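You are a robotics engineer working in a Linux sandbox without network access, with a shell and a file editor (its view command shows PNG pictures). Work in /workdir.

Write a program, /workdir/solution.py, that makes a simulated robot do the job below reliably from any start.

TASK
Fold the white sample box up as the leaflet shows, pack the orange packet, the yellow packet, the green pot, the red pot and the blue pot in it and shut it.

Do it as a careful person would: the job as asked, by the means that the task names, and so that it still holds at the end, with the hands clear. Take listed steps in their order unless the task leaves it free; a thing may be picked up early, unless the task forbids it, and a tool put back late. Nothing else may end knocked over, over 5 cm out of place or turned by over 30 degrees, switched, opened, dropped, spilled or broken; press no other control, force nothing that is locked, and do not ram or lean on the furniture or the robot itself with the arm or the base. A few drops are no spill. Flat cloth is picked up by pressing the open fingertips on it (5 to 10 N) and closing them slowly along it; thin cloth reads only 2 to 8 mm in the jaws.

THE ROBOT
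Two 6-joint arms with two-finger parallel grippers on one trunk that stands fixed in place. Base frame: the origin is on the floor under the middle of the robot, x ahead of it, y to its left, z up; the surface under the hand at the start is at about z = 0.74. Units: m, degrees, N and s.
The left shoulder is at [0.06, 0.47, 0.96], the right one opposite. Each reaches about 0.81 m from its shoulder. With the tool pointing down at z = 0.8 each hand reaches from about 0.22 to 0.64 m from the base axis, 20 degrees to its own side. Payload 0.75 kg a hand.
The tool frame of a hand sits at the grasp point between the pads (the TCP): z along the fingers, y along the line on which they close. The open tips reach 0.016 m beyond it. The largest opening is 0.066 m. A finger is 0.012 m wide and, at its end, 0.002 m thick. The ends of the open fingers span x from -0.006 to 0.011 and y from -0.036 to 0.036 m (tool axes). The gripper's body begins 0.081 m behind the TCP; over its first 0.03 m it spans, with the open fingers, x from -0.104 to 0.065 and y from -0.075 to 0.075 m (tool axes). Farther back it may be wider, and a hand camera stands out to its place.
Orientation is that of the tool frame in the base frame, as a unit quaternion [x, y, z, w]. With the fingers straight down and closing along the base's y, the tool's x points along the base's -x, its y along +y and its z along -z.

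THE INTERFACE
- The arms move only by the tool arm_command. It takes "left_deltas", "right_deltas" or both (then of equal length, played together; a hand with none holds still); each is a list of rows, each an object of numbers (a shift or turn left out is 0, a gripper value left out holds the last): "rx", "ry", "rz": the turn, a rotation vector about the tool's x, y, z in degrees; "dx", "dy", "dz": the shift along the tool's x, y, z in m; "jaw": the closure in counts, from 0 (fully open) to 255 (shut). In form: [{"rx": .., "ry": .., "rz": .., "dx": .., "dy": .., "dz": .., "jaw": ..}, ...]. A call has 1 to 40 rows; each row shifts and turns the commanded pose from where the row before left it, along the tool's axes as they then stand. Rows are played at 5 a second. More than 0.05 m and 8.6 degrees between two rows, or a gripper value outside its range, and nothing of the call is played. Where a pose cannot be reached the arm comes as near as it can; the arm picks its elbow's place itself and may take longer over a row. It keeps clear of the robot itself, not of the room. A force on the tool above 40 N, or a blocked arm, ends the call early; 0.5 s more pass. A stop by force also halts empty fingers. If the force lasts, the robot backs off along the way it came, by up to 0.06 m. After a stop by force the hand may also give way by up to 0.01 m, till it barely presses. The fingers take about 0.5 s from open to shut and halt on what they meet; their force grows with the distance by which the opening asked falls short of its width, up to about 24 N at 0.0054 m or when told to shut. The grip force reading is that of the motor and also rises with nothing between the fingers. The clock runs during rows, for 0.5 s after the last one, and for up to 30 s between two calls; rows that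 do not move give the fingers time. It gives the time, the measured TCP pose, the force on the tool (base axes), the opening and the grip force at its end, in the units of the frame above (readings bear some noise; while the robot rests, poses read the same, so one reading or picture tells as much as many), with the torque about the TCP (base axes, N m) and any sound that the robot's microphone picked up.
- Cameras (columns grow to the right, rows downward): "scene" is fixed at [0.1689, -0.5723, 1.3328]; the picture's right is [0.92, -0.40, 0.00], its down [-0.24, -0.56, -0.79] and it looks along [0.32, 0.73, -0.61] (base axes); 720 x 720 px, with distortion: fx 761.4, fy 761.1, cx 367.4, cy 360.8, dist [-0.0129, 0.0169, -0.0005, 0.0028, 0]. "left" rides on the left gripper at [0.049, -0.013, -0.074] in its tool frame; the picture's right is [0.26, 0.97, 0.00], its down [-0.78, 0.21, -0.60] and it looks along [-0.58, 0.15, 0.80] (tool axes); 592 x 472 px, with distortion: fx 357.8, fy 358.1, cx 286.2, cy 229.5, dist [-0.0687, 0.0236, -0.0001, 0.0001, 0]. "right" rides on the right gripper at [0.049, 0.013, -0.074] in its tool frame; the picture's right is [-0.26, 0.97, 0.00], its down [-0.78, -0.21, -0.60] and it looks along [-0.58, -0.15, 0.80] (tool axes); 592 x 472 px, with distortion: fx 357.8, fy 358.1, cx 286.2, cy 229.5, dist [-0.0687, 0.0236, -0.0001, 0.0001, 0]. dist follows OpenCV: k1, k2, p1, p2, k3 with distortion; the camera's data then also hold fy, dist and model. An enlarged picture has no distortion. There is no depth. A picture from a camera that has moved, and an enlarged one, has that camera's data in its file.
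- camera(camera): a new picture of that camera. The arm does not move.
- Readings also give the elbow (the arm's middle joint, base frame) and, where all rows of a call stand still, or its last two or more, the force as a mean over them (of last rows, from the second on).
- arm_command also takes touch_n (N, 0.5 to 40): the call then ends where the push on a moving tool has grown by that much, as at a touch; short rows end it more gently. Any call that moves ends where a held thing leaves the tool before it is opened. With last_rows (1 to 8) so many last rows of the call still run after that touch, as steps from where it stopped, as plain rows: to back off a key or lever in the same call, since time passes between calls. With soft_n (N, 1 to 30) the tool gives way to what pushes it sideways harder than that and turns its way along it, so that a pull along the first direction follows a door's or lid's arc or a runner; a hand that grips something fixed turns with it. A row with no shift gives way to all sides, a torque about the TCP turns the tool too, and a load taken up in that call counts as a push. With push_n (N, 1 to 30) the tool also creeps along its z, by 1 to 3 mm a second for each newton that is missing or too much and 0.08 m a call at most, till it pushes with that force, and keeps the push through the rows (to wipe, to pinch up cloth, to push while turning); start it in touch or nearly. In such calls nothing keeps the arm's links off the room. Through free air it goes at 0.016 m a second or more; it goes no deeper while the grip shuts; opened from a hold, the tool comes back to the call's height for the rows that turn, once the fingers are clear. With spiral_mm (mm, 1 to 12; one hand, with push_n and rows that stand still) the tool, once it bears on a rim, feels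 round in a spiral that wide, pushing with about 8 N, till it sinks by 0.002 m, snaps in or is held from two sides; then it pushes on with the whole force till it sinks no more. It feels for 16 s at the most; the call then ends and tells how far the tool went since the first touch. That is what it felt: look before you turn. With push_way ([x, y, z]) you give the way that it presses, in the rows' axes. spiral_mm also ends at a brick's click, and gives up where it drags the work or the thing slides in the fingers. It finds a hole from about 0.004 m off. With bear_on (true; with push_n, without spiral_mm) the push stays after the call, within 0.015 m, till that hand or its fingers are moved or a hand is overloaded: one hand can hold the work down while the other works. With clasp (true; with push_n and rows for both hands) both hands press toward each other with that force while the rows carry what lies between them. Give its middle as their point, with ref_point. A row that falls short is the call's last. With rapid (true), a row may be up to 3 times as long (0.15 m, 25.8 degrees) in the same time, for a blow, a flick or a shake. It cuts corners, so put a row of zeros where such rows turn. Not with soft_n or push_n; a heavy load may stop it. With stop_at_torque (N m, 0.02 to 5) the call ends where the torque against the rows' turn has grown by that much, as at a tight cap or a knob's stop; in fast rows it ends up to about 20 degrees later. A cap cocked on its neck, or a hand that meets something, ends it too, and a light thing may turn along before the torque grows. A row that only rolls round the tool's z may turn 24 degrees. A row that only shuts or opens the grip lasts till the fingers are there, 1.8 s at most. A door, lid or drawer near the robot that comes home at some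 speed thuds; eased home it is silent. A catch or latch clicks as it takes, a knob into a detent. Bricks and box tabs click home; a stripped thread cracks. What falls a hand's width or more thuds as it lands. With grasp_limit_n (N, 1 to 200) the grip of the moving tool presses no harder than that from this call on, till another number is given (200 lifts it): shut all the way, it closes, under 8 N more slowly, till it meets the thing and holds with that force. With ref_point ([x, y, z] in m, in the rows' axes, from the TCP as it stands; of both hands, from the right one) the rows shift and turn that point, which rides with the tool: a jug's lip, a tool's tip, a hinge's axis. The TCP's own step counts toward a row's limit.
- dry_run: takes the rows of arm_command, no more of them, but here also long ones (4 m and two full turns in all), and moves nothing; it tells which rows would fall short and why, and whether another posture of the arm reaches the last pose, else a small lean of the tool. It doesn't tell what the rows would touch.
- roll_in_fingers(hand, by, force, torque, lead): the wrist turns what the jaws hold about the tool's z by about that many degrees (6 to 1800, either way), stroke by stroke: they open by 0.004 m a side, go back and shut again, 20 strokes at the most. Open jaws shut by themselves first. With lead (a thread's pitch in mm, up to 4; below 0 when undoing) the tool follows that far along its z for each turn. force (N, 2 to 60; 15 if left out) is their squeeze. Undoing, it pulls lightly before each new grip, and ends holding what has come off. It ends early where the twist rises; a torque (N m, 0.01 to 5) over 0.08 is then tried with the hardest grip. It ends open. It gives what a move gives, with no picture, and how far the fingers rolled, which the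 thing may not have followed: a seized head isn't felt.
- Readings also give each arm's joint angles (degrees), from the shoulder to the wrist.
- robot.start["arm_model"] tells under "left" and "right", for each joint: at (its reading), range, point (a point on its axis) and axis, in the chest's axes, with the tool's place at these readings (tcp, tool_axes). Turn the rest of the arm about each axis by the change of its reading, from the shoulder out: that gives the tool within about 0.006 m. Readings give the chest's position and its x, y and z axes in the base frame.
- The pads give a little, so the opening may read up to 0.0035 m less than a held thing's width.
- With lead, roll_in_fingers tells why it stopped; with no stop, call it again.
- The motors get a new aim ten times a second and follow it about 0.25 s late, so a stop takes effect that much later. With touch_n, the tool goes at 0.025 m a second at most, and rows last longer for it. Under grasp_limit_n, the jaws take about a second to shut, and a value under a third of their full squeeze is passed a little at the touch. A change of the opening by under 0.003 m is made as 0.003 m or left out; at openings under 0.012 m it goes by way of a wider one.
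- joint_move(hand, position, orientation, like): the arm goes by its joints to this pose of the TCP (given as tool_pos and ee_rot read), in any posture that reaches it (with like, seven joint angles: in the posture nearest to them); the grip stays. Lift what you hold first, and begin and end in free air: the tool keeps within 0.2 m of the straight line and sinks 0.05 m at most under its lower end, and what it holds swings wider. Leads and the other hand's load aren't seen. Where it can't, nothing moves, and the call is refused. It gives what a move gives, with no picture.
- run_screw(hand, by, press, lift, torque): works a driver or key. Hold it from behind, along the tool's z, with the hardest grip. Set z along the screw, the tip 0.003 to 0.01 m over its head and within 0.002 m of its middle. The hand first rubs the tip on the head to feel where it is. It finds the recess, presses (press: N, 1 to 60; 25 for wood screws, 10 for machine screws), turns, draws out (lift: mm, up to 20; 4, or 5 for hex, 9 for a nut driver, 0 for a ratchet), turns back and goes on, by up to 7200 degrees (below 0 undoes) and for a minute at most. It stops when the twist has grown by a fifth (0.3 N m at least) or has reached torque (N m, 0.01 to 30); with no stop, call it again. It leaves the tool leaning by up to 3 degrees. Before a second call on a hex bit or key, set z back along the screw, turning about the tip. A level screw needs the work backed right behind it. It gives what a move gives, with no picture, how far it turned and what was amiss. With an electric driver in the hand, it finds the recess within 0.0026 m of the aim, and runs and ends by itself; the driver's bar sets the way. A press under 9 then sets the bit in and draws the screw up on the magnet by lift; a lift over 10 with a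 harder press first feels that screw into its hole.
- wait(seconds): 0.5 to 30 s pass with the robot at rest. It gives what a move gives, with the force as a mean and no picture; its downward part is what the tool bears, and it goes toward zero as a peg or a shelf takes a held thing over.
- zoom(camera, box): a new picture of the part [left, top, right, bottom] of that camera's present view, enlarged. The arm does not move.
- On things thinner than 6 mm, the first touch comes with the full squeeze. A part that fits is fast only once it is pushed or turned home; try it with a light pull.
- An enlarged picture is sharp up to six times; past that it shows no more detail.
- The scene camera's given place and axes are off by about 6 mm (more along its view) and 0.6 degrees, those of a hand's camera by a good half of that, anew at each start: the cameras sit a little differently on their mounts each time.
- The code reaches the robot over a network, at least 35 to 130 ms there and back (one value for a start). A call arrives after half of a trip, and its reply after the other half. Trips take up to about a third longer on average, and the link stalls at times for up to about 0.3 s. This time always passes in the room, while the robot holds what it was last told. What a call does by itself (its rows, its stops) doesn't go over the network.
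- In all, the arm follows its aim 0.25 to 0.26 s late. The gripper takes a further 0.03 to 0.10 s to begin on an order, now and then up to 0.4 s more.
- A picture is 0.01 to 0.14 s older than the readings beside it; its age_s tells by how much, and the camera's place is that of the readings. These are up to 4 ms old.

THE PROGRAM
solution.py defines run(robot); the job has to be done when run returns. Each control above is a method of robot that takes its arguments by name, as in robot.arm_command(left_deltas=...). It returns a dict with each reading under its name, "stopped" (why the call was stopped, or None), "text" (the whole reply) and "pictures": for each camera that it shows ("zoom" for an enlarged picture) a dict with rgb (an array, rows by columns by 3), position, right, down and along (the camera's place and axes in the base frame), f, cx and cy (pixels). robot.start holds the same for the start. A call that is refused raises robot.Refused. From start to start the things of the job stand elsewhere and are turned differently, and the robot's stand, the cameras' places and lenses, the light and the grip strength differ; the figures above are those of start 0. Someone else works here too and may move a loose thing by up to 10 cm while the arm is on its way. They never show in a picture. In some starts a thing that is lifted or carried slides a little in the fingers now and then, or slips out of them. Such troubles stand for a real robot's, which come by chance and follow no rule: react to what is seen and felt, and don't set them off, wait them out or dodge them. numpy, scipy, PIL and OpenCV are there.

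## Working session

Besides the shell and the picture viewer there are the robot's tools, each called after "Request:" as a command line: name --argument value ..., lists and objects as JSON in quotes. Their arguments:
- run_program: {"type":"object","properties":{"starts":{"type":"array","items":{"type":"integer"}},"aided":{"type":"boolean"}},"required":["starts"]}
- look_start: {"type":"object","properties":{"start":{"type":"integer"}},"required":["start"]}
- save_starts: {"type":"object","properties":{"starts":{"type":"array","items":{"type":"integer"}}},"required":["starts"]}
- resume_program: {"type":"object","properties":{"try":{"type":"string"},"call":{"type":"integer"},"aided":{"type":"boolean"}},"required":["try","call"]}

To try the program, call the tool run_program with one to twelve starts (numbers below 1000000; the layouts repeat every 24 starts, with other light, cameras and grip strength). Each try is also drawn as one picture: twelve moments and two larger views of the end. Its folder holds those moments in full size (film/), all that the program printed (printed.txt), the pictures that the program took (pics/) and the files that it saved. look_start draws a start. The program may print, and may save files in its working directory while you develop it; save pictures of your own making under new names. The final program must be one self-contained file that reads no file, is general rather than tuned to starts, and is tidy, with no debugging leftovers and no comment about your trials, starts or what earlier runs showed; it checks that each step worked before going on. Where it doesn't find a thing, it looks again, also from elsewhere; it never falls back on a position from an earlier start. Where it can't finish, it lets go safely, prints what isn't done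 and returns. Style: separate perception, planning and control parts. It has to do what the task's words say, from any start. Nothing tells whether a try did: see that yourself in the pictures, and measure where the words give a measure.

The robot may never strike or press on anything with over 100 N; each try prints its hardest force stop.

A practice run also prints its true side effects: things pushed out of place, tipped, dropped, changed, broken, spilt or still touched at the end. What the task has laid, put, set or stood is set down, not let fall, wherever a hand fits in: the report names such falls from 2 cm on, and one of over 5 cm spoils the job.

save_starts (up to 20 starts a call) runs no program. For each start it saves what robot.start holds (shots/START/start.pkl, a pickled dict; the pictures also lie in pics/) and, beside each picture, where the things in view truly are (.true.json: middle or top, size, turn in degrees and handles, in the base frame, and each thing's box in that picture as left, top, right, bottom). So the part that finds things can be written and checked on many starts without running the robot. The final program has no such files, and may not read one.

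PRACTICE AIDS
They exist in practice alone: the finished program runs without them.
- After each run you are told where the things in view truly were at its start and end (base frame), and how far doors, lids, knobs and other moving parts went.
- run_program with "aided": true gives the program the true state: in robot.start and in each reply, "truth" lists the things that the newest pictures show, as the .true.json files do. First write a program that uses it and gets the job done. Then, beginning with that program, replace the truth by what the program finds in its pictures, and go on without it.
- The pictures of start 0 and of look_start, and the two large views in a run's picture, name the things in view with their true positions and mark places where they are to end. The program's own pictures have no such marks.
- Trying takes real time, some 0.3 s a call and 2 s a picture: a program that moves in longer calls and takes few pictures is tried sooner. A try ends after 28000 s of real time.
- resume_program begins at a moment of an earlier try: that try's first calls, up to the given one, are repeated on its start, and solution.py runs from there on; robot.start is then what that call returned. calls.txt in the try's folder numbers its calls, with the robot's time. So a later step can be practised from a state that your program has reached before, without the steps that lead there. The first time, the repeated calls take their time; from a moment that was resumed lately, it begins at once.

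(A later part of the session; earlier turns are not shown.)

```bash
cd /workdir; cat p/50_ctl.py p/90_dev.py
```

```text
# =====================================================================================
# Control
# =====================================================================================

JOINT_FRICTION = np.array([0.08, 0.62, 0.42, 0.12, 0.15, 0.10])  # lag of each joint, degrees
JOINT_SAG = np.array([0.0, -0.45, -0.2, 0.1, 0.1, -0.1])
JOINT_STIFFNESS = np.array([62, 250, 180, 45, 70, 15]) * 1000.0  # N mm / rad
ROW_TIME, ROWS_PER_CALL = 0.2, 40


class Setback(Exception):
    """A step did not go as planned."""


class To:
    """A waypoint of one hand: pose, finger opening and push (a number pushes down); what is left out stays."""

    def __init__(self, pose=None, width=None, push=None, rows=1):
        self.pose, self.width, self.rows = pose, width, rows
        self.push = -push * Z if np.isscalar(push) else push


def pause(seconds):
    return To(rows=max(1, round(seconds / ROW_TIME)))


class Arm:
    """One arm's errors of reading and of following, and the rows that make up for them."""

    def __init__(self, hand, reply):
        self.hand = hand
        self.errors = np.zeros(15)  # joint offsets, camera mount twist, base shift
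        self.trim, self.nudge, self.drag = JOINT_SAG.copy(), np.zeros(6), np.zeros(6)
        self.push = np.zeros(3)
        self.read(reply)
        self.width = self.opening
        self.goal, self.goal_joints = self.pose, self.joints
        self.sent = self.target = self.reading

    def read(self, reply):
        rotation = Rotation.from_quat(reply[self.hand + "_ee_rot"]).as_matrix()
        self.reading = pose(1000 * np.array(reply[self.hand + "_tool_pos"]), rotation)
        self.joints = inverse(self.hand, self.reading)
        self.opening = 1000 * reply[self.hand + "_grip_width"]
        self.grip = reply[self.hand + "_grasp_force"]
        self.force = np.array(reply[self.hand + "_contact_force"])

    @property
    def pose(self):
        return true_pose(self.hand, self.joints, self.errors)

    def order(self, goal):
        """The pose to command, so that the tool truly comes to the goal and pushes as asked."""
        q = inverse(self.hand, pose(-self.errors[12:]) @ goal) - self.errors[:6]
        step = wrap(q - self.goal_joints)
        self.nudge *= np.exp(-np.abs(step[:3]).max() / 3)
        self.drag = np.clip(self.drag + step / 0.12, -1, 1)
        self.goal, self.goal_joints = goal, q
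        bend = np.degrees(self.push @ jacobian(self.hand, q) / JOINT_STIFFNESS) if self.push.any() else np.zeros(6)
        self.drag = np.where(np.abs(bend) > 1.5 * JOINT_FRICTION, np.sign(bend), self.drag)
        return forward(self.hand, q + self.trim + self.nudge + JOINT_FRICTION * self.drag + bend)

    def aim(self, goal, width, push, moved):
        """The order and the jaw value of the next row."""
        if moved:
            self.push = push
            self.target = self.order(goal)
        if width is None:
            return self.target, {}
        self.width = width
        return self.target, {"jaw": int(round(np.clip(255 * (1 - width / OPEN), 0, 255)))}

    def row(self, target, jaw):
        step = twist_of(inv(self.sent) @ target)
        if np.abs(step).max() < 1e-3:
            return jaw or {"dx": 0.0}
        step *= min(1.0, 49 / (np.linalg.norm(step[:3]) + 1e-9), 8.5 / (np.linalg.norm(step[3:]) + 1e-9))
        self.sent = self.sent @ twist(step)
        return dict(zip(("dx", "dy", "dz", "rx", "ry", "rz"), map(float, step / [1000, 1000, 1000, 1, 1, 1]))) | jaw

    def correct(self):
        """Takes the remaining position error into the next orders."""
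        error = np.zeros(6)
        reach = jacobian(self.hand, self.goal_joints)[:, :3]
        error[:3] = np.degrees(np.linalg.solve(reach.T @ reach + 400 * np.eye(3), reach.T @ self.miss()))
        error = np.clip(error, -1.5, 1.5)
        self.trim += 0.4 * error
        self.nudge = 0.4 * error + 0.6 * self.nudge
        self.drag = np.clip(self.drag + error / 0.25, -1, 1)

    def miss(self):
        return self.goal[:3, 3] - self.pose[:3, 3]

    def restart(self):
        """After a call that ended early, the robot goes on from where the tool stands."""
        self.push, self.goal_joints = np.zeros(3), self.joints
        self.sent = self.target = self.order(self.pose)


def true_pose(hand, joints, errors):
    return pose(errors[12:]) @ forward(hand, joints + errors[:6])


class Body:
    """Plays waypoints on both arms and takes pictures."""

    def __init__(self, robot):
        self.robot = robot
        self.arms = {hand: Arm(hand, robot.start) for hand in HANDS}
        self.reply, self.calls = robot.start, 0

    def __getitem__(self, hand):
        return self.arms[hand]

    def call(self, name, **arguments):
        self.reply = getattr(self.robot, name)(**arguments)
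        self.calls += 1
        for arm in self.arms.values():
            if arm.hand + "_tool_pos" in self.reply:
                arm.read(self.reply)
        return self.reply

    def move(self, speed=150.0, swing=35.0, grip=None, carrying=False, **ways):
        """Each hand follows its list of waypoints; the n-th ones of both are reached together."""
        ways = {hand: [w if isinstance(w, To) else To(w) for w in way] for hand, way in ways.items()}
        rows = {hand: [] for hand in ways}
        for points in itertools.zip_longest(*ways.values(), fillvalue=To()):
            count = max(self.rows_for(self[hand], to, speed, swing) for hand, to in zip(ways, points))
            for hand, to in zip(ways, points):
                rows[hand] += self.rows_to(self[hand], to, count)
        self.play(rows, carrying, {} if grip is None else {"grasp_limit_n": grip})

    def play(self, rows, carrying, options):
        """Sends the rows. When the robot drops its orders at a lost hold, they are taken up again."""
        while any(rows.values()):
            before = {hand: self[hand].force for hand in HANDS}
            part = {hand + "_deltas": [self[hand].row(*row) for row in r[:ROWS_PER_CALL]] for hand, r in rows.items()}
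            reply = self.call("arm_command", **part, **options)
            debug_reply(self)
            stop = reply["stopped"] or ""
            lost = "left the tool" in stop and not carrying
            if (stop and not lost) or "out of reach" in reply["text"]:
                for arm in self.arms.values():
                    arm.restart()
                raise Setback(stop or "a pose was out of reach")
            played = int(re.search(r"\d+", stop).group()) if lost else ROWS_PER_CALL
            slack = any(np.linalg.norm(self[hand].force - before[hand]) > 12 for hand in HANDS if hand not in rows)
            rows = {hand: r[played:] for hand, r in rows.items()}
            if lost or slack:
                print('   REANCHOR',lost,slack)
                count = max(2, *map(len, rows.values()))
                for hand, arm in self.arms.items():
                    arm.sent = arm.reading
                    rows[hand] = (rows.get(hand, []) + [(arm.target, {})] * count)[:count]

    @staticmethod
    def rows_for(arm, to, speed, swing):
        if to.pose is None:
            return to.rows
        step = twist_of(inv(arm.goal) @ to.pose)
        seconds = max(np.linalg.norm(step[:3]) / speed, np.linalg.norm(step[3:]) / swing)
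        return max(to.rows, int(np.ceil(seconds / ROW_TIME - 1e-6)))

    @staticmethod
    def rows_to(arm, to, count):
        start, width, push = arm.goal, arm.width, arm.push
        moved = to.pose is not None or to.push is not None
        rows = []
        for share in np.arange(1, count + 1) / count:
            rows.append(arm.aim(start if to.pose is None else blend(start, to.pose, share),
                                None if to.width is None else width + share * (to.width - width),
                                push if to.push is None else push + share * (to.push - push), moved))
        return rows

    def settle(self, hand, tolerance=1.5, tries=4):
        """Works a hand that hangs free onto its goal against sag and friction."""
        arm = self[hand]
        for _ in range(tries):
            if np.linalg.norm(arm.miss()) < tolerance:
                break
            arm.correct()
            self.move(**{hand: [arm.goal, To()]})

    def insist(self, hand, limit, directions=np.eye(3), tolerance=1.0, tries=4):
        """Pushes harder, up to a limit, till a hand that meets resistance is at its goal in these directions."""
        arm = self[hand]
        for _ in range(tries):
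            miss = directions @ arm.miss()
            if np.linalg.norm(miss) < tolerance:
                return True
            J = directions @ jacobian(hand, arm.goal_joints)
            push = arm.push + np.linalg.solve(J / JOINT_STIFFNESS @ J.T, miss) @ directions
            self.move(**{hand: [To(push=push * min(1.0, limit / np.linalg.norm(push)), rows=2), To()]})
        return np.linalg.norm(directions @ arm.miss()) < tolerance

    def bear_down(self, hand, reading):
        """Changes the downward push of a hand that stands on something till the force reads as asked."""
        arm = self[hand]
        if abs(arm.force[2] - reading) > 2:
            self.move(**{hand: [To(push=arm.push - np.clip(reading - arm.force[2], -10, 10) * Z), To()]})

    def anchor(self, hand):
        """Gives the order of a hand in free air anew, as an absolute pose."""
        arm = self[hand]
        self.call("joint_move", hand=hand, position=(arm.target[:3, 3] / 1000).tolist(),
                  orientation=Rotation.from_matrix(arm.target[:3, :3]).as_quat().tolist())
        arm.sent = arm.target

    def wait(self, seconds):
        self.call("wait", seconds=seconds)

import pickle, json, os, sys, time
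np.set_printoptions(suppress=True,linewidth=200,precision=2)
TN={'left side':'far side','right side':'near side','left front ear':'far front ear','right front ear':'near front ear','left back ear':'far back ear','right back ear':'near back ear','lid flap':'flap','left lid wing':'far wing','right lid wing':'near wing'}
SHORT={'far side':'SF','near side':'SN','far front ear':'EFF','near front ear':'ENF','far back ear':'EFB','near back ear':'ENB','front wall':'FW','wall top':'WT','inner wall':'IW','back wall':'BW','lid':'LID','flap':'FL','far wing':'WF','near wing':'WN'}
LOG=open('joints.txt','w',buffering=1)
def debug_reply(b):
    for h in HANDS:
        a=b[h]
        if not b.reply['stopped']: LOG.write(' '.join('%.4f'%v for v in np.r_[OWN_SIDE[h],a.joints,inverse(h,a.sent),a.force,b.reply[h+'_wrist_torque']])+'\n')
    extra=[l for l in b.reply['text'].split('\n') if not l.startswith(('t:','left_','right_','chest')) and 'joints allow' not in l]
    if extra: print('   TEXT',b.calls,[e[:260] for e in extra])
def true_parts(reply):
    return {TN.get(t['name'][17:],t['name'][17:]) or 'floor':t for t in reply.get('truth') or [] if t['name'].startswith('white sample box') and 'inside' not in t['name']}
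def true_box(reply,prior):
    P=true_parts(reply); box=prior.changed({k:t['now'] for k,t in P.items() if 'now' in t})
    if 'floor' not in P: return box
    f=P['floor']; p0=np.array([f['centre'][0]*1000,f['centre'][1]*1000,wrap(f['yaw']-180)])
    PV={'lid':(0,-129.5),'flap':(0,-282.5),'front wall':(0,81.5),'back wall':(0,-81.5),'wall top':(0,129.6),'inner wall':(0,136.4),'far side':(101.5,0),'near side':(-101.5,0)}
    def res(p):
        b=box.changed(place=p); out=[p-p0]
        for k,uv in PV.items():
            if k in P: out.append(apply(b.frame(k),[*uv,1.5])[:2]-np.array(P[k]['pivot'][:2])*1000)
        return np.concatenate(out)
    return box.changed(place=least_squares(res,p0).x)
def angles_text(reply):
    P=true_parts(reply); f=P.get('floor')
    return ' '.join('%s=%.0f'%(SHORT[k],t['now']) for k,t in P.items() if 'now' in t and abs(t['now'])>1.2)+(' @%.0f,%.0f,%.0f,%.0f'%(f['centre'][0]*1000,f['centre'][1]*1000,f['centre'][2]*1000-740,wrap(f['yaw']-180))+(' tilt%d'%f['tilt'] if f['tilt'] else '') if f else '')
def say(b,tag,h,F=None,side=0):
    a=b[h]; F=np.eye(4) if F is None else F; R=F[:3,:3].T
    print('%-10s'%tag,h[0],'tip',apply(inv(F)@a.pose,fingertip(side,a.opening)).round(1),'miss',(R@a.miss()).round(0),'F',(R@a.force).round(0),'w%.1f g%.0f'%(a.opening,a.grip),angles_text(b.reply))
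def save_state(obj,name,calls):
    pickle.dump(obj,open(name+'.pkl','wb')); print('saved',name,'call',calls)

def old_calibration(b):
    st=pickle.load(open('/workdir/runs/006_start6/cal.pkl','rb'))
    for h in HANDS:
        x=st['x'][h]; a=b[h]; a.errors=np.r_[x[:6],x[6:9]*1000,np.degrees(x[9:12]),x[12:15]*1000]
        a.goal,a.goal_joints=a.pose,a.joints
    b.calls=31
def dump(b,box,name='end'):
    pickle.dump(dict(arms={h:b[h].__dict__ for h in HANDS},calls=b.calls,place=box.place,angles=box.angles,extra=getattr(b,'extra',None)),open(name+'.pkl','wb')); print('SAVED',name,'call',b.calls)
def undump(robot,run,name='end'):
    import glob
    st=pickle.load(open(glob.glob('/workdir/runs/%s*/%s.pkl'%(run,name))[0],'rb')); b=Body(robot)
    for h in HANDS:
        b[h].__dict__.update(st['arms'][h]); b[h].target=st['arms'][h].get('target',b[h].sent)
    b.calls=st['calls']; b.extra=st.get('extra'); return b,Box(st['place'],st['angles'])
NS=[0]
def snap(b,name,cam,box=None,at=(0,0,20),half=170,keep=True):
    if cam=='scene':
        if not hasattr(b,'sc'): b.sc=b.call('camera',camera='scene')['pictures']['scene']
        sc=b.sc; d=apply(box.frame(),at)-1000*np.array(sc['position']); z=d@sc['along']; u=sc['f']*(d@sc['right'])/z+sc['cx']; v=sc['f']*(d@sc['down'])/z+sc['cy']; r=half*sc['f']/z
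        p=b.call('zoom',camera='scene',box=[int(k) for k in np.clip([u-r,v-r,u+r,v+r],0,720)])['pictures']['zoom']
    else: p=b.call('camera',camera=cam)['pictures'][cam]
    NS[0]+=1; cv2.imwrite('s%03d_%s_%s.jpg'%(NS[0],name,cam),p['rgb'][:,:,::-1])
    if keep and cam!='scene':
        pickle.dump(dict(shot=p,hand=cam,reading=b[cam].reading,errors=b[cam].errors,truth=b.reply.get('truth'),box=None if box is None else (box.place,box.angles)),open('v%03d_%s.pkl'%(NS[0],name),'wb'))
```

```bash
cd /workdir; cat x/common.py
```

```text
def relook(b,box,hand,name='l'):
    snap(b,name,hand,box); return true_box(b.reply,box)
def above(b,box,hand,at,name='l',z=170):
    R=pointing_down(-90*OWN_SIDE[hand],10,-90*OWN_SIDE[hand]); p=apply(box.frame(),[*at,z])+[0,OWN_SIDE[hand]*110,0]
    b.anchor(hand); travel(b,hand,pose(p,R),OPEN); return relook(b,box,hand,name)
def fold_pass(b,hand,box,name,along,lean,goal=None,hold=10,top=54,th=None):
    a=b[hand]; d=PANELS[name].depth; th=box.angles[name] if th is None else th; S=Straddle(hand,box.crease(name),along,lean); C=S.crease
    mv=lambda *way,**k: b.move(**{hand:list(way)},**k)
    tell=lambda t,f=-1: say(b,t,hand,C,f*S.outer)
    where=lambda f: apply(inv(C)@a.pose,fingertip(f*S.outer,a.opening))
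    brace=lambda s,n=19: C[:3,:3]@[-s,0,-n]
    def hover(inner,r0,w):
        travel(b,hand,S.at(-1,inner,75,r0,w),w); mv(S.at(-1,inner,13+d*sin(th),r0,w),To()); b.settle(hand); mv(S.at(-1,inner,9,r0,w),speed=60)
    def let_go(inner,r):
        k=a.width=a.opening; inner=where(-1)[0]
        mv(To(S.at(-1,inner,3,r-2,k+4),k+4,push=12),To(S.at(-1,inner,5,r-10,OPEN),OPEN,push=0,rows=3),S.at(-1,inner,70,5,OPEN)); tell('away')
    print(name,'%.0f'%th)
    if th<7:
        w=min(OPEN,d+(5.5 if name=='inner wall' else 22)); gap=7; inner=d+gap-w
        def levels():
            A,B=where(1),where(-1); return A[2],B[2]-3,np.degrees(np.arctan2(A[2]-B[2],A[0]-B[0]))
        hover(inner,1,w)
        mv(S.at(-1,inner,3,1,w),To(push=brace(3,17),rows=3),To(),speed=25); b.bear_down(hand,28); _,eB,rB=levels(); tell('B')
        mv(S.at(-1,inner,3,-2.6,w),To(S.at(1,inner+w,0,-6,w),rows=2),To(),swing=10); eA,_,rA=levels(); tell('A')
        r0=np.degrees(np.arctan2(eA-eB-3,w))-(rB-1)+0.1
        print('  eB %.2f rB %.2f eA %.2f rA %.2f r0 %.2f'%(eB,rB,eA,rA,r0))
        mv(To(S.at(-1,inner,3,r0,w),rows=2),To(),swing=10); print('  ',np.round(levels(),2))
        mv(To(S.at(-1,inner,3,r0,w-gap),w-gap-7,rows=4),pause(.4),grip=12); tell('pinch'); print('  ',np.round(levels(),2))
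        k=a.opening
        mv(To(S.at(-1,inner,3,2,k),k-8,rows=2),*[S.at(-1,inner,3,r,k) for r in (6,10,14)],swing=20); tell('roll14')
        k=a.opening
        mv(*[S.at(-1,inner,3,r,k) for r in ((20,28) if name=='inner wall' else (19,24))],swing=20,grip=9); tell('roll24')
        b.wait(3); let_go(inner,24)
    elif th<32:
        reach=d*cos(th); w=min(OPEN,reach+24); inner=reach+5-w; r0=-1
        hover(inner,r0,w)
        mv(S.at(-1,inner,3,r0,w),To(push=brace(2,17),rows=3),To(),speed=25); b.bear_down(hand,28); mv(To(S.at(-1,inner,3,r0,w-6),w-14,rows=4),To(),speed=25,grip=9); tell('pinch')
        for rolls,g in (((5,10,15,20),9),((26,32),7),((39,46),5)):
            k=a.opening
            mv(*[To(S.at(-1,inner,3,r,k),max(k-10,8)) for r in rolls],swing=20,grip=g); tell('roll%d'%rolls[-1])
        b.wait(4); let_go(inner,46)
    else:
        inner=-9; w=min(OPEN,max(30,d*cos(th)+18))
        hover(inner,0,w)
        mv(S.at(-1,inner,3,0,w),To(push=brace(3),rows=3),To(S.at(-1,inner,3,5,14),14,rows=int(w/5)),To(),speed=25,grip=12); tell('close')
        if a.opening>19: let_go(inner,10); return
        h=where(-1)[0]+8
        mv(To(S.at(0,h,7,5,14),14,push=0,rows=4),S.at(0,h,23,0,0),To(width=0),pause(.6),speed=40,grip=20); tell('face',0)
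        if a.opening<1: raise Setback('missed')
        h=where(0)[0]; S.crease=C@pose([h,0,0])
        mv(*[S.holding(22,r) for r in np.linspace(0,top,7)],swing=25); tell('over',0)
        b.wait(hold); tell('held',0)
        mv(*[S.holding(22,r) for r in np.linspace(top,-5,7)])
        if goal is not None:
            S.crease=goal.crease(name); mv(S.holding(22,-5),To(),speed=60,swing=12); b.settle(hand); C=S.crease; tell('moved',0)
        mv(To(width=30,rows=2),S.holding(80,-5),grip=200); tell('away',0)
def fold_flat(b,hand,box,name,along,lean,goal=None,**k):
    for n in range(4):
        if box.angles[name]>72: break
        fold_pass(b,hand,box,name,along,lean,goal,**k)
        c=apply(inv(box.frame())@box.crease(name),[-40,0,0]); box=above(b,box,hand,c[:2])
    if box.angles[name]<72: raise Setback(name)
    return box
def give(hand,q):
    J=jacobian(hand,q); return J/JOINT_STIFFNESS@J.T
def pin(b,hand,box,at,lean=20,force=20,width=OPEN,yaw=None):
    R=pointing_down(box.place[2]+(90*OWN_SIDE[hand] if yaw is None else yaw),lean,box.place[2]-90*OWN_SIDE[hand]); P=lambda z:tool_at(apply(box.frame(),[*at,z]),R)
    print('pin strain',round(strain(hand,P(3))),inverse(hand,P(3)).round())
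    travel(b,hand,P(120),width); b.move(**{hand:[P(14),To()]}); b.settle(hand)
    b.move(**{hand:[P(4.5),To(push=force,rows=3)]},speed=30); say(b,'pin',hand,box.frame())
def unpin(b,hand):
    b.move(**{hand:[To(push=0,rows=2),pose([0,0,90])@b[hand].goal]})
def ear(b,hand,box,name,lean=8,r=46,z=13,top=138,hold=10,w=18,flip=1):
    a=b[hand]; mv=lambda *way,**k: b.move(**{hand:list(way)},**k)
    side=PANELS[name].parent; m=np.sign(PANELS[name].hinge[0]); e=PANELS[name].outward[1]; F=box.frame()
    radial=lambda th: np.array([-m*sin(th),e*cos(th),0]); normal=lambda th: np.array([-m*cos(th),-e*sin(th),0])
    def P(th,z=z,w=w,c=1.5):
        follow=min(th,top-12); R=F[:3,:3]@pointing_down(bearing(-flip*radial(follow)),lean,-90*OWN_SIDE[hand])
        s=-np.sign(R[:,1]@F[:3,:3]@normal(follow))
        return tool_at(apply(F,np.array([m*103,e*78.2,z+14*sin(th)*0.17])+r*radial(th)-c*normal(th)),R,fingertip(s,w))
    print(name,'strain',[round(strain(hand,P(t))) for t in (0,90,top)],[inverse(hand,P(t))[5].round() for t in (0,90,top)])
    th0=max(0,box.angles[name])
    c0=13+48*cos(box.angles[side]); travel(b,hand,P(th0,85,44,c0),44); mv(P(th0,58,44,c0),To()); b.settle(hand); mv(P(th0,z,44,c0),To(P(th0,c=6),w),To(),speed=80); say(b,'start',hand,F)
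    mv(*[P(t) for t in np.arange(th0+10,top,14)],P(top),To(),speed=50); say(b,'top',hand,F)
    b.wait(hold)
    mv(*[P(t) for t in np.linspace(top,85,4)],To(P(85,z,30,14),30),P(85,85,30,14),speed=90); say(b,'away',hand,F)
def two(box,hand,B,A,u=0,sign=1):
    """tool pose and width with the inner fingertip at B and the outer one at A: (out, up) from the front crease"""
    d=np.subtract(A,B); S=Straddle(hand,box.crease('front wall'),-u,0); S.outer=sign
    w=np.hypot(*d); return To(S.at(-1,B[0],B[1],bearing(d),w),w)
def pin_floor(b,box,v=-15,lean=40,force=20):
    hand='right'; R=box.frame()[:3,:3]@pointing_down(0,lean,90); P=lambda z:tool_at(apply(box.frame(),[0,v,z]),R)
    print('pin strain',round(strain(hand,P(3))),inverse(hand,P(3)).round())
    travel(b,hand,P(120),0); b.move(**{hand:[P(16),To()]}); b.settle(hand)
    b.move(**{hand:[P(5),To(push=force,rows=3)]},speed=30); say(b,'pin',hand,box.frame())
def chain(fw,wt,iw,d,off=0.0):
    e=lambda t: np.array([cos(t),sin(t)])
    return np.array([0,1.5])+48.1*e(fw)+6.8*e(fw+wt)+d*e(fw+wt+iw)+off*e(fw+wt+iw-90)
def nudge(b,hand,box,name,along):
    S=Straddle(hand,box.crease(name),along,0); mv=lambda *way,**k: b.move(**{hand:list(way)},**k); w=40
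    travel(b,hand,S.at(1,26,80,0,w),w); mv(S.at(1,26,55,0,w),To()); b.settle(hand)
    mv(S.at(1,24,32,0,w),S.at(1,-1,32,0,w),To(),speed=40); say(b,'nudge',hand,S.crease,S.outer)
    mv(S.at(1,18,34,0,w),S.at(1,22,80,0,w),speed=50); say(b,'away',hand,S.crease,S.outer)
def travel(b,hand,goal,width=None):
    if width is None: b.anchor(hand)
    start=b[hand].goal; q0,q1=inverse(hand,start),inverse(hand,goal)
    n=int(np.ceil(max(np.abs(q1-q0).max()/60,1)))
    way=[To(pose(start[:3,3]*(1-s)+goal[:3,3]*s,forward(hand,q0+s*(q1-q0))[:3,:3])) for s in np.arange(1,n)/n]
    b.move(**{hand:way+[To(goal,width)]},speed=220,swing=42,grip=200)
def press_over(b,hand,box,name,along,lean,target,roll=42,inner=-23):
    a=b[hand]; d=PANELS[name].depth; th=box.angles[name]; S=Straddle(hand,box.crease(name),along,lean); C=S.crease
    mv=lambda *way,**k: b.move(**{hand:list(way)},**k); tell=lambda t,f=-1: say(b,t,hand,C,f*S.outer)
    w=min(OPEN,max(d*cos(th)-inner+14,40)); inner=max(inner,d*cos(th)+5-w)
    travel(b,hand,S.at(-1,inner,75,0,w),w); mv(S.at(-1,inner,12+d*sin(th),0,w),To()); b.settle(hand); mv(S.at(-1,inner,10,0,w),To(),speed=80); b.settle(hand)
    mv(S.at(-1,inner,3,0,w),To(push=18,rows=3),To(S.at(-1,inner,3,4,8-inner),8-inner,rows=int(w/6)),To(),speed=25,grip=24); tell('close')
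    def width(th,roll,inner):
        n=np.array([sin(th),-cos(th)]); return (1.5-n@[inner,2.5])/(n@[cos(roll),sin(roll)])
    mv(*[To(S.at(-1,inner,3,r,k),k) for r,k in ((16,6-inner),(29,5-inner),(roll,3-inner))],To(),swing=20); tell('rolled')
    at=apply(inv(C)@a.pose,fingertip(-S.outer,a.opening))[0]
    k=width(target,roll,inner); mv(To(S.at(-1,inner,3,roll,k),k,rows=4),pause(.6)); tell('to%d w%.1f'%(target,k))
    b.wait(2); tell('held')
    mv(To(S.at(-1,inner,3,roll-6,36),36,rows=3),To(S.at(-1,inner,5,12,46),46,push=0,rows=4),S.at(-1,inner,70,5,46)); tell('away')
def easy(hand,box,name,along=0,rolls=(-6,46)):
    cost=lambda l: max(0,15+max(strain(hand,Straddle(hand,box.crease(name),along,l).at(-1,-20,3,r,50)) for r in rolls))+0.2*abs(l)
    l=min(range(-24,25,4),key=cost); print('lean',name,hand,l,round(cost(l))); return l
def precrease(b,box,h='left'):
    mv=lambda *way,**k: b.move(left=list(way),**k)
    S=Straddle(h,box.crease('front wall'),0,0); C=S.crease; w=24; r0=-42
    A=lambda o,u,r=r0: S.at(1,o,u,r,w)
    H=lambda *k,d=25: S.at(0,*chain(*k,d),sum(k)-90,0)
    travel(b,h,A(116,90),w)
    mv(A(112,14),To()); b.settle(h); mv(A(104,7),A(84,7),A(74,12),A(*chain(10,26,5,23,1.5)),To(),speed=40); say(b,'under',h,C,S.outer)
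    mv(To(H(16,27,5),0,rows=4),pause(.6),grip=24); say(b,'pinch',h,C,0)
    if b[h].opening<1: raise Setback('missed')
    mv(*[H(fw,28,6) for fw in (30,45,60,75)],pause(1),swing=25,speed=80); say(b,'up',h,C,0)
    mv(*[H(*k) for k in ((62,40,9),(48,55,12),(36,72,15),(26,90,16))],pause(2),swing=25,speed=60); say(b,'bend',h,C,0)
    mv(H(40,50,3),To(width=30,rows=2),H(40,50,3,d=80),To(),speed=70,grip=200); say(b,'away',h,C,0)
def roll_in(b,box,h='left'):
    mv=lambda *way,**k: b.move(left=list(way),**k)
    S=Straddle(h,box.crease('front wall'),0,0); C=S.crease; tell=lambda t: say(b,t,h,C,-S.outer)
    fw,wt,iw=[box.angles[k] for k in ('front wall','wall top','inner wall')]
    P=lambda o,u: S.at(-1,o,u,-45,51)
    B=lambda fw,wt,iw,d=33,off=3.5: P(*chain(fw,wt,iw,d,off))
    mv(To(B(fw,wt,iw,75,30),51),B(fw,wt,iw,33,18),To()); b.settle(h)
    mv(B(fw+3,wt+2,iw+1),B(56,58,3,28),P(-4,72),To(),speed=60); tell('push')
    for way in (((-10,66,2),(-13,60,5),(-14,55,7),(-14,52,9)),((-14,56,3),(-14,52,9),(-14,55,4))):
        mv(*[To(P(o,u),push=f,rows=3) for o,u,f in way],To(),speed=30); tell('press')
    for Bp,Ap,f,ins in (((-24,55),(5.7,21),2,0),((-31,55),(2.3,21),2,1),((-31,50),(2.3,21),6,0),((-31,42),(2.3,21),7,1),((-30,32),(3,19),6,0),((-30,21),(4,14),5,0)):
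        t=two(box,h,Bp,Ap); t.push=b[h].push*[1,1,0]-f*Z; t.rows=2
        mv(t,To(),speed=30)
        if ins: b.insist(h,12,C[:3,:2].T,tries=2,tolerance=1.5)
        tell('%d,%d'%Bp)
    for k in range(3):
        mv(To(S.at(1,4,10,0,33),33,push=0,rows=3),To(),speed=30); b.insist(h,14,tries=3,tolerance=2); tell('low')
        mv(*[To(S.at(1,1.5,10,0,max(w,9)),w,rows=3) for w in (24,18,12,0)],pause(.6),grip=200); tell('squeeze')
        if b[h].opening<11: break
    mv(To(width=30,push=0,rows=3),pause(.4),S.at(0,-3.5,75,0,0)); tell('away'); b.anchor(h)
def press_top(b,box,h='left'):
    C=box.crease('front wall'); R=box.frame()[:3,:3]@pointing_down(-90,0,0); P=lambda z: tool_at(apply(C,[-5,0,z]),R)
    mv=lambda *way,**k: b.move(left=list(way),**k)
    travel(b,h,P(80),10); mv(P(62),To()); b.settle(h); mv(P(53),To(P(51),push=18,rows=6),pause(.4),speed=30); say(b,'down',h,C)
    mv(To(push=0,rows=2),P(90)); say(b,'away',h,C)
def fold_up(b,hand,box,name,along,want):
    lean=easy(hand,box,name,along); target=want/0.65+11.5
    for n in range(5):
        th=box.angles[name]
        if th>want-3: break
        if th>60: target+=(want-th)/0.65
        if th<32: fold_pass(b,hand,box,name,along,lean)
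        else: press_over(b,hand,box,name,along,lean,min(target,172),inner=-26 if PANELS[name].depth<45 else -23)
        c=apply(inv(box.frame())@box.crease(name),[-40,0,0]); box=above(b,box,hand,c[:2])
    return box
```

```bash
cd /workdir; cat x/e21.py; echo ------; cat x/e20.py; echo ------; cat x/e19.py; echo ------; cat x/e18.py; echo -----; cat dev/sheet.py; ls runs | tail -5
```

```text
def run(robot):
    b,box=undump(robot,'058','front')
    travel(b,'left',PARK['left']); h='right'; box=above(b,box,h,(0,-200))
    for name,want in (('near wing',90),('far wing',90),('flap',80)):
        box=fold_up(b,h,box,name,0,want)
    dump(b,box,'wings')
------
def run(robot):
    b,box=undump(robot,'056','ears')
    PANELS['wall top'].depth=53.8
    fold_pass(b,'left',box,'wall top',0,0); box=above(b,box,'left',(0,100))
    fold_pass(b,'left',box,'wall top',0,0,th=8); box=above(b,box,'left',(0,100)); print(angles_text(b.reply))
    pin_floor(b,box,v=-45); precrease(b,box); box=relook(b,box,'left'); dump(b,box,'creased')
    roll_in(b,box); box=true_box(b.reply,box); press_top(b,box); unpin(b,'right'); b.anchor('right'); travel(b,'right',PARK['right']); box=above(b,box,'left',(0,60)); dump(b,box)
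------
def run(robot):
    b,box=undump(robot,'055','sides')
    pin(b,'left',box,(0,110),yaw=90)
    ear(b,'right',box,'far back ear',lean=20,top=152,hold=2,w=9,z=16,r=47)
    ear(b,'right',box,'near back ear',top=152,hold=2,w=9,z=16,r=47); box=above(b,box,'right',(0,-100))
    unpin(b,'left'); travel(b,'left',PARK['left'])
    pin(b,'right',box,(0,-130)); box=above(b,box,'left',(0,0))
    ear(b,'left',box,'far front ear',top=136,hold=2,w=9,z=16,r=50); ear(b,'left',box,'near front ear',top=136,hold=2,w=9,z=16,r=50)
    unpin(b,'right'); travel(b,'right',PARK['right']); box=above(b,box,'left',(0,100)); dump(b,box,'ears'); snap(b,'end','scene',box,(0,0,30),half=220)
------
def run(robot):
    b,box=undump(robot,'052','wings'); h='right'; mv=lambda *way,**k: b.move(right=list(way),**k)
    F=box.frame(); R=F[:3,:3]@pointing_down(0,22,-90); P=lambda z: tool_at(apply(F,[0,-15,z]),R)
    print(strain('left',P(3)),inverse('left',P(3)))
    travel(b,'left',P(120),0); b.move(left=[P(16),To()]); b.settle('left'); b.move(left=[P(5),To(push=18,rows=3),To()],speed=30); say(b,'pin','left',F)
    def H(bw,lid=0,fl=79,r=24):
        F=box.changed({'back wall':bw,'lid':lid}).crease('flap'); return Straddle(h,F,0,0).holding(r,fl-90)
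    print([round(strain(h,H(t,0,79-t*.6))) for t in (0,15,30,45,60,70)])
    travel(b,h,H(0,r=80),30); mv(H(0,r=50),To()); b.settle(h); mv(H(0),To(width=0),pause(.6),grip=20,speed=60); say(b,'pinch',h,box.frame())
    for t in (6,12,20,30,40,50,60):
        mv(H(t,0,79-t*.6),To(),speed=60); say(b,'lift%d'%t,h,box.frame())
    snap(b,'end','scene',box,(0,-100,30),half=250); dump(b,box)
-----
import sys,glob,cv2,numpy as np,os
d=sorted(glob.glob('/workdir/runs/*'),key=os.path.getmtime)[-1] if len(sys.argv)<2 or sys.argv[1]=='-' else glob.glob('/workdir/runs/'+sys.argv[1]+'*')[0]
pat=sys.argv[2] if len(sys.argv)>2 else ''; S=int(sys.argv[3]) if len(sys.argv)>3 else 400
import re
fs=[f for f in sorted(glob.glob(d+'/s[0-9]*.jpg')) if re.search(pat,os.path.basename(f))]
ims=[]
for f in fs:
    im=cv2.imread(f); k=S/max(im.shape[:2]); im=cv2.resize(im,None,fx=k,fy=k,interpolation=cv2.INTER_AREA); o=np.zeros((S,S,3),np.uint8); o[:im.shape[0],:im.shape[1]]=im[:S,:S]
    cv2.putText(o,os.path.basename(f)[1:-4],(3,14),0,0.45,(0,0,255),1); ims.append(o)
n=min(len(ims),1600//S)
if ims:
    ims+=[ims[0]*0]*(-len(ims)%n); cv2.imwrite('/workdir/a.jpg',np.vstack([np.hstack(ims[i:i+n]) for i in range(0,len(ims),n)]))
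print(d,len(fs))
if len(sys.argv)<=2 or len(sys.argv)>4: print(open(d+'/out.txt').read())
055_start6
056_start6
057_start6
058_start6
059_start6
```

```bash
cd /workdir; cat dev/vis.py dev/cal.py; cat dev/base.py | head -90
```

```text
HALF=np.array([(0,183.4),(38.5,183.4),(40.5,186.4),(72,186.4),(74,183.4),(96.3,183.4),(99.3,132),(102.8,131.5),(103,85),(101.5,80),(105,80),(105,139),(138,139),(148.2,118.6),(148.1,80),(150,80),(150,-80),(148.1,-80),(148.2,-113.6),(138,-134),(105,-134),(105,-80),(101.9,-80),(101.9,-130.5),(98.5,-130.5),(98.5,-136.1),(105.2,-137.6),(113.1,-142.7),(121.1,-151.4),(129.2,-163.7),(137.4,-180.1),(137.4,-260.8),(98.5,-276.4),(97.8,-282.8),(92.9,-282.7),(80.9,-322.6),(0,-322.6)])/1000
SLOT=np.array([(37.5,77.3),(37.5,72.8),(75,72.8),(75,77.3),(37.5,77.3)])/1000
def flat_edges(step=0.004,half=None,slot=None):
    P=[];D=[];N=[];I=[];k=0
    for poly in (HALF if half is None else half,SLOT if slot is None else slot):
        for a,b in zip(poly[:-1],poly[1:]):
            L=np.linalg.norm(b-a); d=(b-a)/L; k+=1
            if L<0.006: continue
            for t in np.linspace(0.002,L-0.002,max(2,int(L/step))):
                for m in (1,-1):
                    p=a+t*d; P.append((m*p[0],p[1],0.003)); D.append((m*d[0],d[1],0)); N.append((-m*d[1],d[0],0)); I.append((k-1,t/L))
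    return np.array(P),np.array(D),np.array(N),np.array(I)
def cam_pose(pic):
    u,_,vt=np.linalg.svd(np.column_stack([pic['right'],pic['down'],pic['along']])); return pose(pic['position'],u@vt)
def pixels(pic,Q):
    z=np.maximum(Q[...,2],1e-3); x=Q[...,0]/z; y=Q[...,1]/z
    if pic.get('dist') is not None:
        k1,k2,p1,p2,k3=pic['dist']; r2=np.minimum(x*x+y*y,2); s=1+k1*r2+k2*r2*r2+k3*r2**3
        x,y=x*s+2*p1*x*y+p2*(r2+2*x*x), y*s+p1*(r2+2*y*y)+2*p2*x*y
    return np.stack([pic['f']*x+pic['cx'],pic.get('fy',pic['f'])*y+pic['cy']],-1)
def project(pic,C,P): return pixels(pic,app(inv(C),P))
def sample(img,uv,border=0):
    uv=uv.astype(np.float32); return cv2.remap(img,uv[...,0],uv[...,1],cv2.INTER_LINEAR,borderValue=border)
def twist(x): return pose(x[:3],rotv(x[3:6]))
def prep(pic):
    rgb=cv2.GaussianBlur(pic['rgb'],(0,0),0.7).astype(np.float32)
    white=rgb.min(2); top=np.percentile(white,90)
    dark=((rgb.max(2)<0.42*top)&(rgb[...,0]<1.25*rgb[...,2]+4)).astype(np.uint8)
    dark=cv2.dilate(cv2.morphologyEx(dark,cv2.MORPH_OPEN,np.ones((9,9),np.uint8)),np.ones((9,9),np.uint8))
    return white/top,(1-dark).astype(np.float32)
def find_edges(pic,im,C,P,D,N,reach):
    white,free=im
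    uv=project(pic,C,P); t=project(pic,C,P+1e-3*D)-uv; t/=np.linalg.norm(t,axis=1,keepdims=True)+1e-9
    n=t[:,::-1]*[1,-1]; o=((project(pic,C,P+1e-3*N)-uv)*n).sum(1); n*=np.sign(o)[:,None]
    s=np.arange(-reach-2,reach+2.01,0.5); line=uv[:,None]+s[None,:,None]*n[:,None]
    prof=sum(sample(white,line+k*t[:,None]) for k in (-1.5,0,1.5))/3
    ok=sample(free,line)>0.99
    g=(prof[:,:-4]-prof[:,4:]); lg=g/(prof[:,:-4]+0.1); good=ok[:,:-4]&ok[:,4:]&(prof[:,:-4]>0.35)
    sc=np.where(good,np.minimum(lg,0.3)+0.3*g,0)*(1-0.5*(np.abs(s[2:-2])/(reach+1))**1)
    peak=np.zeros_like(good); peak[:,1:-1]=(g[:,1:-1]>=g[:,2:])&(g[:,1:-1]>=g[:,:-2])&good[:,2:]&good[:,:-2]
    sc=sc*peak; k=np.clip(sc.argmax(1),1,sc.shape[1]-2); i=np.arange(len(k))
    d=s[2:-2][k]+0.25*(g[i,k+1]-g[i,k-1])/(2*g[i,k]-g[i,k+1]-g[i,k-1]+1e-9)
    vis=ok[:,len(s)//2]&(app(inv(C),P)[:,2]>0.03)
    return vis&(sc[i,k]>0.12), uv+np.clip(d,-reach-2,reach+2)[:,None]*n, n, vis, np.abs(o)
def fit_cam(pic,C,E,reaches=(30,20,12,6,3,3),sig=(0.02,0.1)):
    P,D,N=E[:3]; im=prep(pic); x=np.zeros(6); W=np.diag([1/sig[0]]*3+[1/sig[1]]*3)
    for reach in reaches:
        ok,q,n,vis,ppm=find_edges(pic,im,C@twist(x),P,D,N,reach)
        f=lambda x:((project(pic,C@twist(x),P[ok])-q[ok])*n[ok]).sum(1)
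        for it in range(4):
            r=f(x); J=np.column_stack([(f(x+1e-6*e)-r)/1e-6 for e in np.eye(6)])
            w=1/(1+(r/max(0.5,reach/6))**2)/3
            H=J.T@(w[:,None]*J)+W@W; x=x-np.linalg.solve(H,J.T@(w*r)+W@W@x)
    r=f(x)
    return dict(C=C@twist(x),ok=ok,r=r,vis=vis,ppm=ppm,H=H,q=q,n=n)
from scipy.optimize import least_squares
LINK_TO_TOOL=np.array([[0,0,1.],[0,1,0],[-1,0,0]])
def fk(hand,q):
    R=turn(Z,q[0])@turn(Y,q[1]); p=SH[hand]+R@[0.06,0,0.3]; R=R@turn(Y,q[2]-90); p=p+R@[FORE,0,0]
    R=R@turn(X,q[3])@turn(Y,q[4])@turn(X,q[5]); return pose(p+R@[WR,0,0],R@LINK_TO_TOOL)
def joints(r,h):
    return np.array(r[h+'_joint angles'])[[0,1,3,4,5,6]]*([-1,1,1,-1,1,-1] if h=='left' else 1)
def warp(h,q,x): return pose(x[12:15])@fk(h,q+x[:6])@inv(fk(h,q))
def planar(b): return pose([b[0],b[1],0.74],turn(Z,b[2]))
class Rig(Arms):
    """commands and readings in the true frame"""
    def __init__(s,robot,state=None):
        super().__init__(robot); s.x={h:np.zeros(15) for h in HANDS}; s.views=[]; s.B=None; s.truth=robot.start.get('truth')
        if state: s.__dict__.update(pickle.load(open(state,'rb')))
    def save(s,name):
        pickle.dump({k:v for k,v in s.__dict__.items() if k not in('robot','last')},open(name+'.pkl','wb')); print('saved',name,'call',s.calls)
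    def true(s,h): return warp(h,joints(s.last,h),s.x[h])@s.at(h)
    def aim(s,h):
        k=ik(h,s.cmd[h]); return warp(h,k[0] if k else joints(s.last,h),s.x[h])@s.cmd[h]
    def order(s,h,T):
        k=ik(h,pose(-s.x[h][12:15])@T)
        if k is None: raise Exception('out of reach %s %s'%(h,T[:3,3]))
        return inv(warp(h,k[0]-s.x[h][:6],s.x[h]))@T
    def go(s,left=None,right=None,**opt):
        w={h:[s.order(h,T) if isinstance(T,np.ndarray) else T for T in (v if isinstance(v,list) else [v])] for h,v in (('left',left),('right',right)) if v is not None}
        return s.move(**w,**opt)
    def settle(s,h,T,tol=0.001,tries=4):
        C=T.copy()
        for k in range(tries):
            e=T[:3,3]-s.true(h)[:3,3]
            if np.linalg.norm(e)<tol: break
            C[:3,3]+=e*(0.9 if k==0 else 0.7); s.go(**{h:[C,None]})
        return T[:3,3]-s.true(h)[:3,3]
    def cam(s,h,pic): return warp(h,joints(s.last,h),s.x[h])@cam_pose(pic)@twist(s.x[h][6:12])
    def sight(s,h):
        pic=s.look(h); F=fit_cam(pic,inv(s.B)@s.cam(h,pic),flat_edges(),sig=(0.05,0.2))
        good=F['ok'].sum()>80 and (abs(F['r'])<1).sum()>0.75*F['vis'].sum()
        if good: s.views.append(dict(h=h,q=joints(s.last,h),Cr=cam_pose(pic),C=F['C'],L=np.linalg.inv(np.linalg.cholesky(np.linalg.inv(F['H']*10)+np.diag([0.0003**2]*3+[0.001**2]*3)))))
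        return good
    def calibrate(s):
        sig=np.r_[[.5,.5,.5,2,2,2],[.003]*3,[.006]*3,[.003]*3]; b0=np.array([*s.B[:2,3],np.degrees(np.arctan2(s.B[1,0],s.B[0,0]))])
        def f(v):
            x={'left':v[:15]*sig,'right':v[15:30]*sig}; B=planar(b0+v[30:]*[.05,.05,10]); out=[v]
            for w in s.views:
                D=inv(B@w['C'])@warp(w['h'],w['q'],x[w['h']])@w['Cr']@twist(x[w['h']][6:12]); out.append(w['L']@np.r_[D[:3,3],logr(D[:3,:3])])
            return np.concatenate(out)
        r=least_squares(f,np.zeros(33)); v=r.x; s.x={'left':v[:15]*sig,'right':v[15:30]*sig}; s.B=planar(b0+v[30:]*[.05,.05,10])
        return r.cost
    def angles(s):
        return ' '.join('%s=%.0f'%(SHORT.get(t['name'][17:],t['name'][17:]),t['now']) for t in s.last.get('truth',[]) if 'now' in t and 'white' in t['name'] and abs(t['now'])>0.7)
    def say(s,tag,h):
        T=inv(s.B)@s.true(h); b=thing(s.last.get('truth'),'white sample box')
        print(tag,'tip',(app(T,[0.004,0,0.016])*1000).round(1),'lag',((s.aim(h)[:3,3]-s.true(h)[:3,3])*1000).round(0),'F',s.last[h+'_contact_force'],'w',s.last[h+'_grip_width'],s.last['stopped'] or '',s.angles(),(b['centre'],b['yaw'],b['tilt']) if b else '')
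SHORT={'left side':'SF','right side':'SN','left front ear':'EFF','right front ear':'ENF','left back ear':'EFB','right back ear':'ENB','front wall':'FW','wall top':'WT','inner wall':'IW','back wall':'BW','lid':'LID','lid flap':'FL','left lid wing':'WF','right lid wing':'WN'}
PARK={'left':pose([0.33,0.40,1.03],tool(-10)),'right':pose([0.33,-0.38,1.03],tool(10))}
def survey(a):
    for h in HANDS:
        sg=1 if h=='left' else -1
        c=app(a.B,[0,0.03 if h=='left' else -0.17,0]); az=np.degrees(np.arctan2(*(c[:2]-SH[h][:2])[::-1]))
        for yaw,lean,tow,z in ((0,0,0,0.95),(-70,10,0,0.90),(-30,30,70,0.86),(40,30,-70,0.88),(80,10,0,0.86),(0,35,0,0.92),(10,-15,0,0.84)):
            R=tool(az+sg*yaw,lean,az+sg*tow); look=R@np.array([-.58,0,.8]); look[2]=min(look[2],-0.6)
            p=c+look*(z-0.74)/look[2]; p[0]=np.clip(p[0],0.28,0.45); T=pose(p,R)
            while (ik(h,T) or (0,1))[1]>0.585: T[:2,3]-=0.01*unit(p[:2]-SH[h][:2])
            a.move(**{h:[T,None]})
            if a.sight(h) and len(a.views)%2: a.calibrate()
        a.move(**{h:PARK[h]})
    print('cal',len(a.views),a.calibrate(),a.B[:2,3],np.degrees(np.arctan2(a.B[1,0],a.B[0,0])))
    for h in HANDS: print(h,a.x[h][:6].round(2),(a.x[h][6:]*1000).round(1))
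def tipat(B,p,R,off=(0.004,0,0.016)):
    """tool pose with the fingertip at p (mm, box frame), R in the box frame"""
    return B@pose(np.asarray(p)/1000,R)@pose(-np.asarray(off))
np.set_printoptions(suppress=True,linewidth=200,precision=3)
def jaw(mm): return int(round(np.clip(255*(1-mm/66),0,255)))
def snap(a,name,cams=('scene',),at=(0,0,0),half=0.2):
    for c in cams:
        if c=='scene':
            sc=a.sc if hasattr(a,'sc') else a.look('scene'); a.sc=sc; C=cam_pose(sc); P=app(a.B,np.asarray(at)/1000); uv=project(sc,C,P); r=half*sc['f']/np.linalg.norm(P-C[:3,3])
            p=a.zoom('scene',np.clip([uv[0]-r,uv[1]-r,uv[0]+r,uv[1]+r],0,720))
        else: p=a.look(c)
        a.nsnap=getattr(a,'nsnap',0)+1
        cv2.imwrite('s%03d_%s_%s.jpg'%(a.nsnap,name,c),p['rgb'][:,:,::-1])
import numpy as np, cv2, json, pickle, time, os
from scipy.spatial.transform import Rotation as Rot
HANDS=('left','right')
def rotv(v): return cv2.Rodrigues(np.asarray(v,float))[0]
def logr(R): return Rot.from_matrix(R).as_rotvec()
def unit(v): v=np.asarray(v,float); return v/np.linalg.norm(v)
def turn(axis,deg): return rotv(unit(axis)*np.radians(deg))
def pose(p=(0,0,0),R=None):
    T=np.eye(4); T[:3,3]=p
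    if R is not None: T[:3,:3]=R
    return T
def inv(T): return pose(-T[:3,:3].T@T[:3,3],T[:3,:3].T)
def app(T,P): return np.asarray(P,float)@T[:3,:3].T+T[:3,3]
def about(point,axis,deg):
    R=turn(axis,deg); return pose(np.asarray(point)-R@np.asarray(point),R)
def blend(A,B,s): return pose(A[:3,3]*(1-s)+B[:3,3]*s,A[:3,:3]@rotv(s*logr(A[:3,:3].T@B[:3,:3])))
def axes(z,y):
    z=unit(z); y=np.asarray(y,float); y=unit(y-z*(y@z)); return np.column_stack([np.cross(y,z),y,z])
X,Y,Z=np.eye(3)
DOWN=axes(-Z,Y)
def tool(yaw=0,lean=0,toward=0):
    d=np.array([np.cos(np.radians(toward)),np.sin(np.radians(toward)),0])
    return turn(np.cross(d,Z),lean)@turn(Z,yaw)@DOWN
SH={'left':np.array([0.06,0.47,0.96]),'right':np.array([0.06,-0.47,0.96])}
LIM=np.array([[-175,175],[-104,70],[2,178],[-175,175],[-105,126],[-175,175]],float)
UP,FORE,WR,KINK=0.3059,0.300,0.200,11.31
def ik(hand,T):
    """canonical joints: azimuth, shoulder, elbow, forearm roll, wrist pitch, wrist roll"""
    w=T[:3,3]-WR*T[:3,2]-SH[hand]; az=np.arctan2(w[1],w[0]); r=np.hypot(w[0],w[1]); d=np.linalg.norm(w)
    if d>UP+FORE-1e-4 or d<0.1: return None
    a=np.arccos((UP*UP+d*d-FORE*FORE)/(2*UP*d)); b=np.arccos((FORE*FORE+d*d-UP*UP)/(2*FORE*d)); e=np.arctan2(w[2],r)
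    q2=90-np.degrees(e+a)-KINK; pitch=np.degrees(b-e); q3=pitch+90-q2
    M=(turn(Z,np.degrees(az))@turn(Y,pitch)).T@T[:3,:3]@np.array([[0,0,-1],[0,1,0],[1,0,0.]])
    q4,q5,q6=Rot.from_matrix(M).as_euler('XYX',degrees=True)
    return np.array([np.degrees(az),q2,q3,q4,q5,q6]),d
def reading(r,h): return pose(r[h+'_tool_pos'],Rot.from_quat(r[h+'_ee_rot']).as_matrix())
class Arms:
    def __init__(s,robot):
        s.robot=robot; s.last=robot.start; s.cmd={h:reading(s.last,h) for h in HANDS}; s.calls=0
    def at(s,h): return reading(s.last,h)
    def rows(s,h,way,speed,spin):
        out=[]; A=s.cmd[h]; speed=min(speed,0.24); spin=min(spin,42)
        for w in way:
            if isinstance(w,np.ndarray):
                n=int(np.ceil(max(np.linalg.norm(w[:3,3]-A[:3,3])/(speed*.2),np.degrees(np.linalg.norm(logr(A[:3,:3].T@w[:3,:3])))/(spin*.2),1)-1e-6))
                out+=[(blend(A,w,(k+1)/n),None) for k in range(n)]; A=w
            else: out.append((A,w))
        return out
    def move(s,left=None,right=None,speed=0.15,spin=40,**opt):
        plan={h:s.rows(h,w if isinstance(w,list) else [w],speed,spin) for h,w in (('left',left),('right',right)) if w is not None}
        n=max(len(p) for p in plan.values())
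        for p in plan.values(): p+=[(p[-1][0],None)]*(n-len(p))
        for k in range(0,n,40):
            args={}
            for h,p in plan.items():
                rows=[]
                for T,jaw in p[k:k+40]:
                    D=inv(s.cmd[h])@T; s.cmd[h]=T
                    row=dict(zip(('dx','dy','dz','rx','ry','rz'),map(float,np.r_[D[:3,3],np.degrees(logr(D[:3,:3]))])))
                    if jaw is not None: row['jaw']=jaw
                    rows.append(row)
                args[h+'_deltas']=rows
            s.last=s.robot.arm_command(**args,**opt); s.calls+=1
            extra=[l for l in s.last['text'].split('\n') if not l.startswith(('t:','left_','right_','chest')) and 'joints allow' not in l]
            if extra: print('   TEXT',s.calls,extra)
            if s.last['stopped'] or 'push_n' in opt:
                for h in plan: s.cmd[h]=s.at(h)
            if 'out of reach' in s.last['text']:
                for h in plan:
                    if h+' hand out of reach' in s.last['text']: s.resync(h)
                return 'reach'
            if s.last['stopped']: break
        return s.last['stopped']
    def look(s,cam):
        r=s.robot.camera(camera=cam); s.calls+=1; s.truth=r.get('truth'); return r['pictures'][cam]
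    def zoom(s,cam,box):
        r=s.robot.zoom(camera=cam,box=[int(v) for v in np.clip(box,0,720 if cam=='scene' else [592,472,592,472])]); s.calls+=1; s.truth=r.get('truth'); return r['pictures']['zoom']
def thing(truth,name):
    for t in truth or []:
        if t['name']==name: return t
def box_true(truth):
    b=thing(truth,'white sample box'); return pose([b['centre'][0],b['centre'][1],0.74],turn(Z,b['yaw']-180))
```

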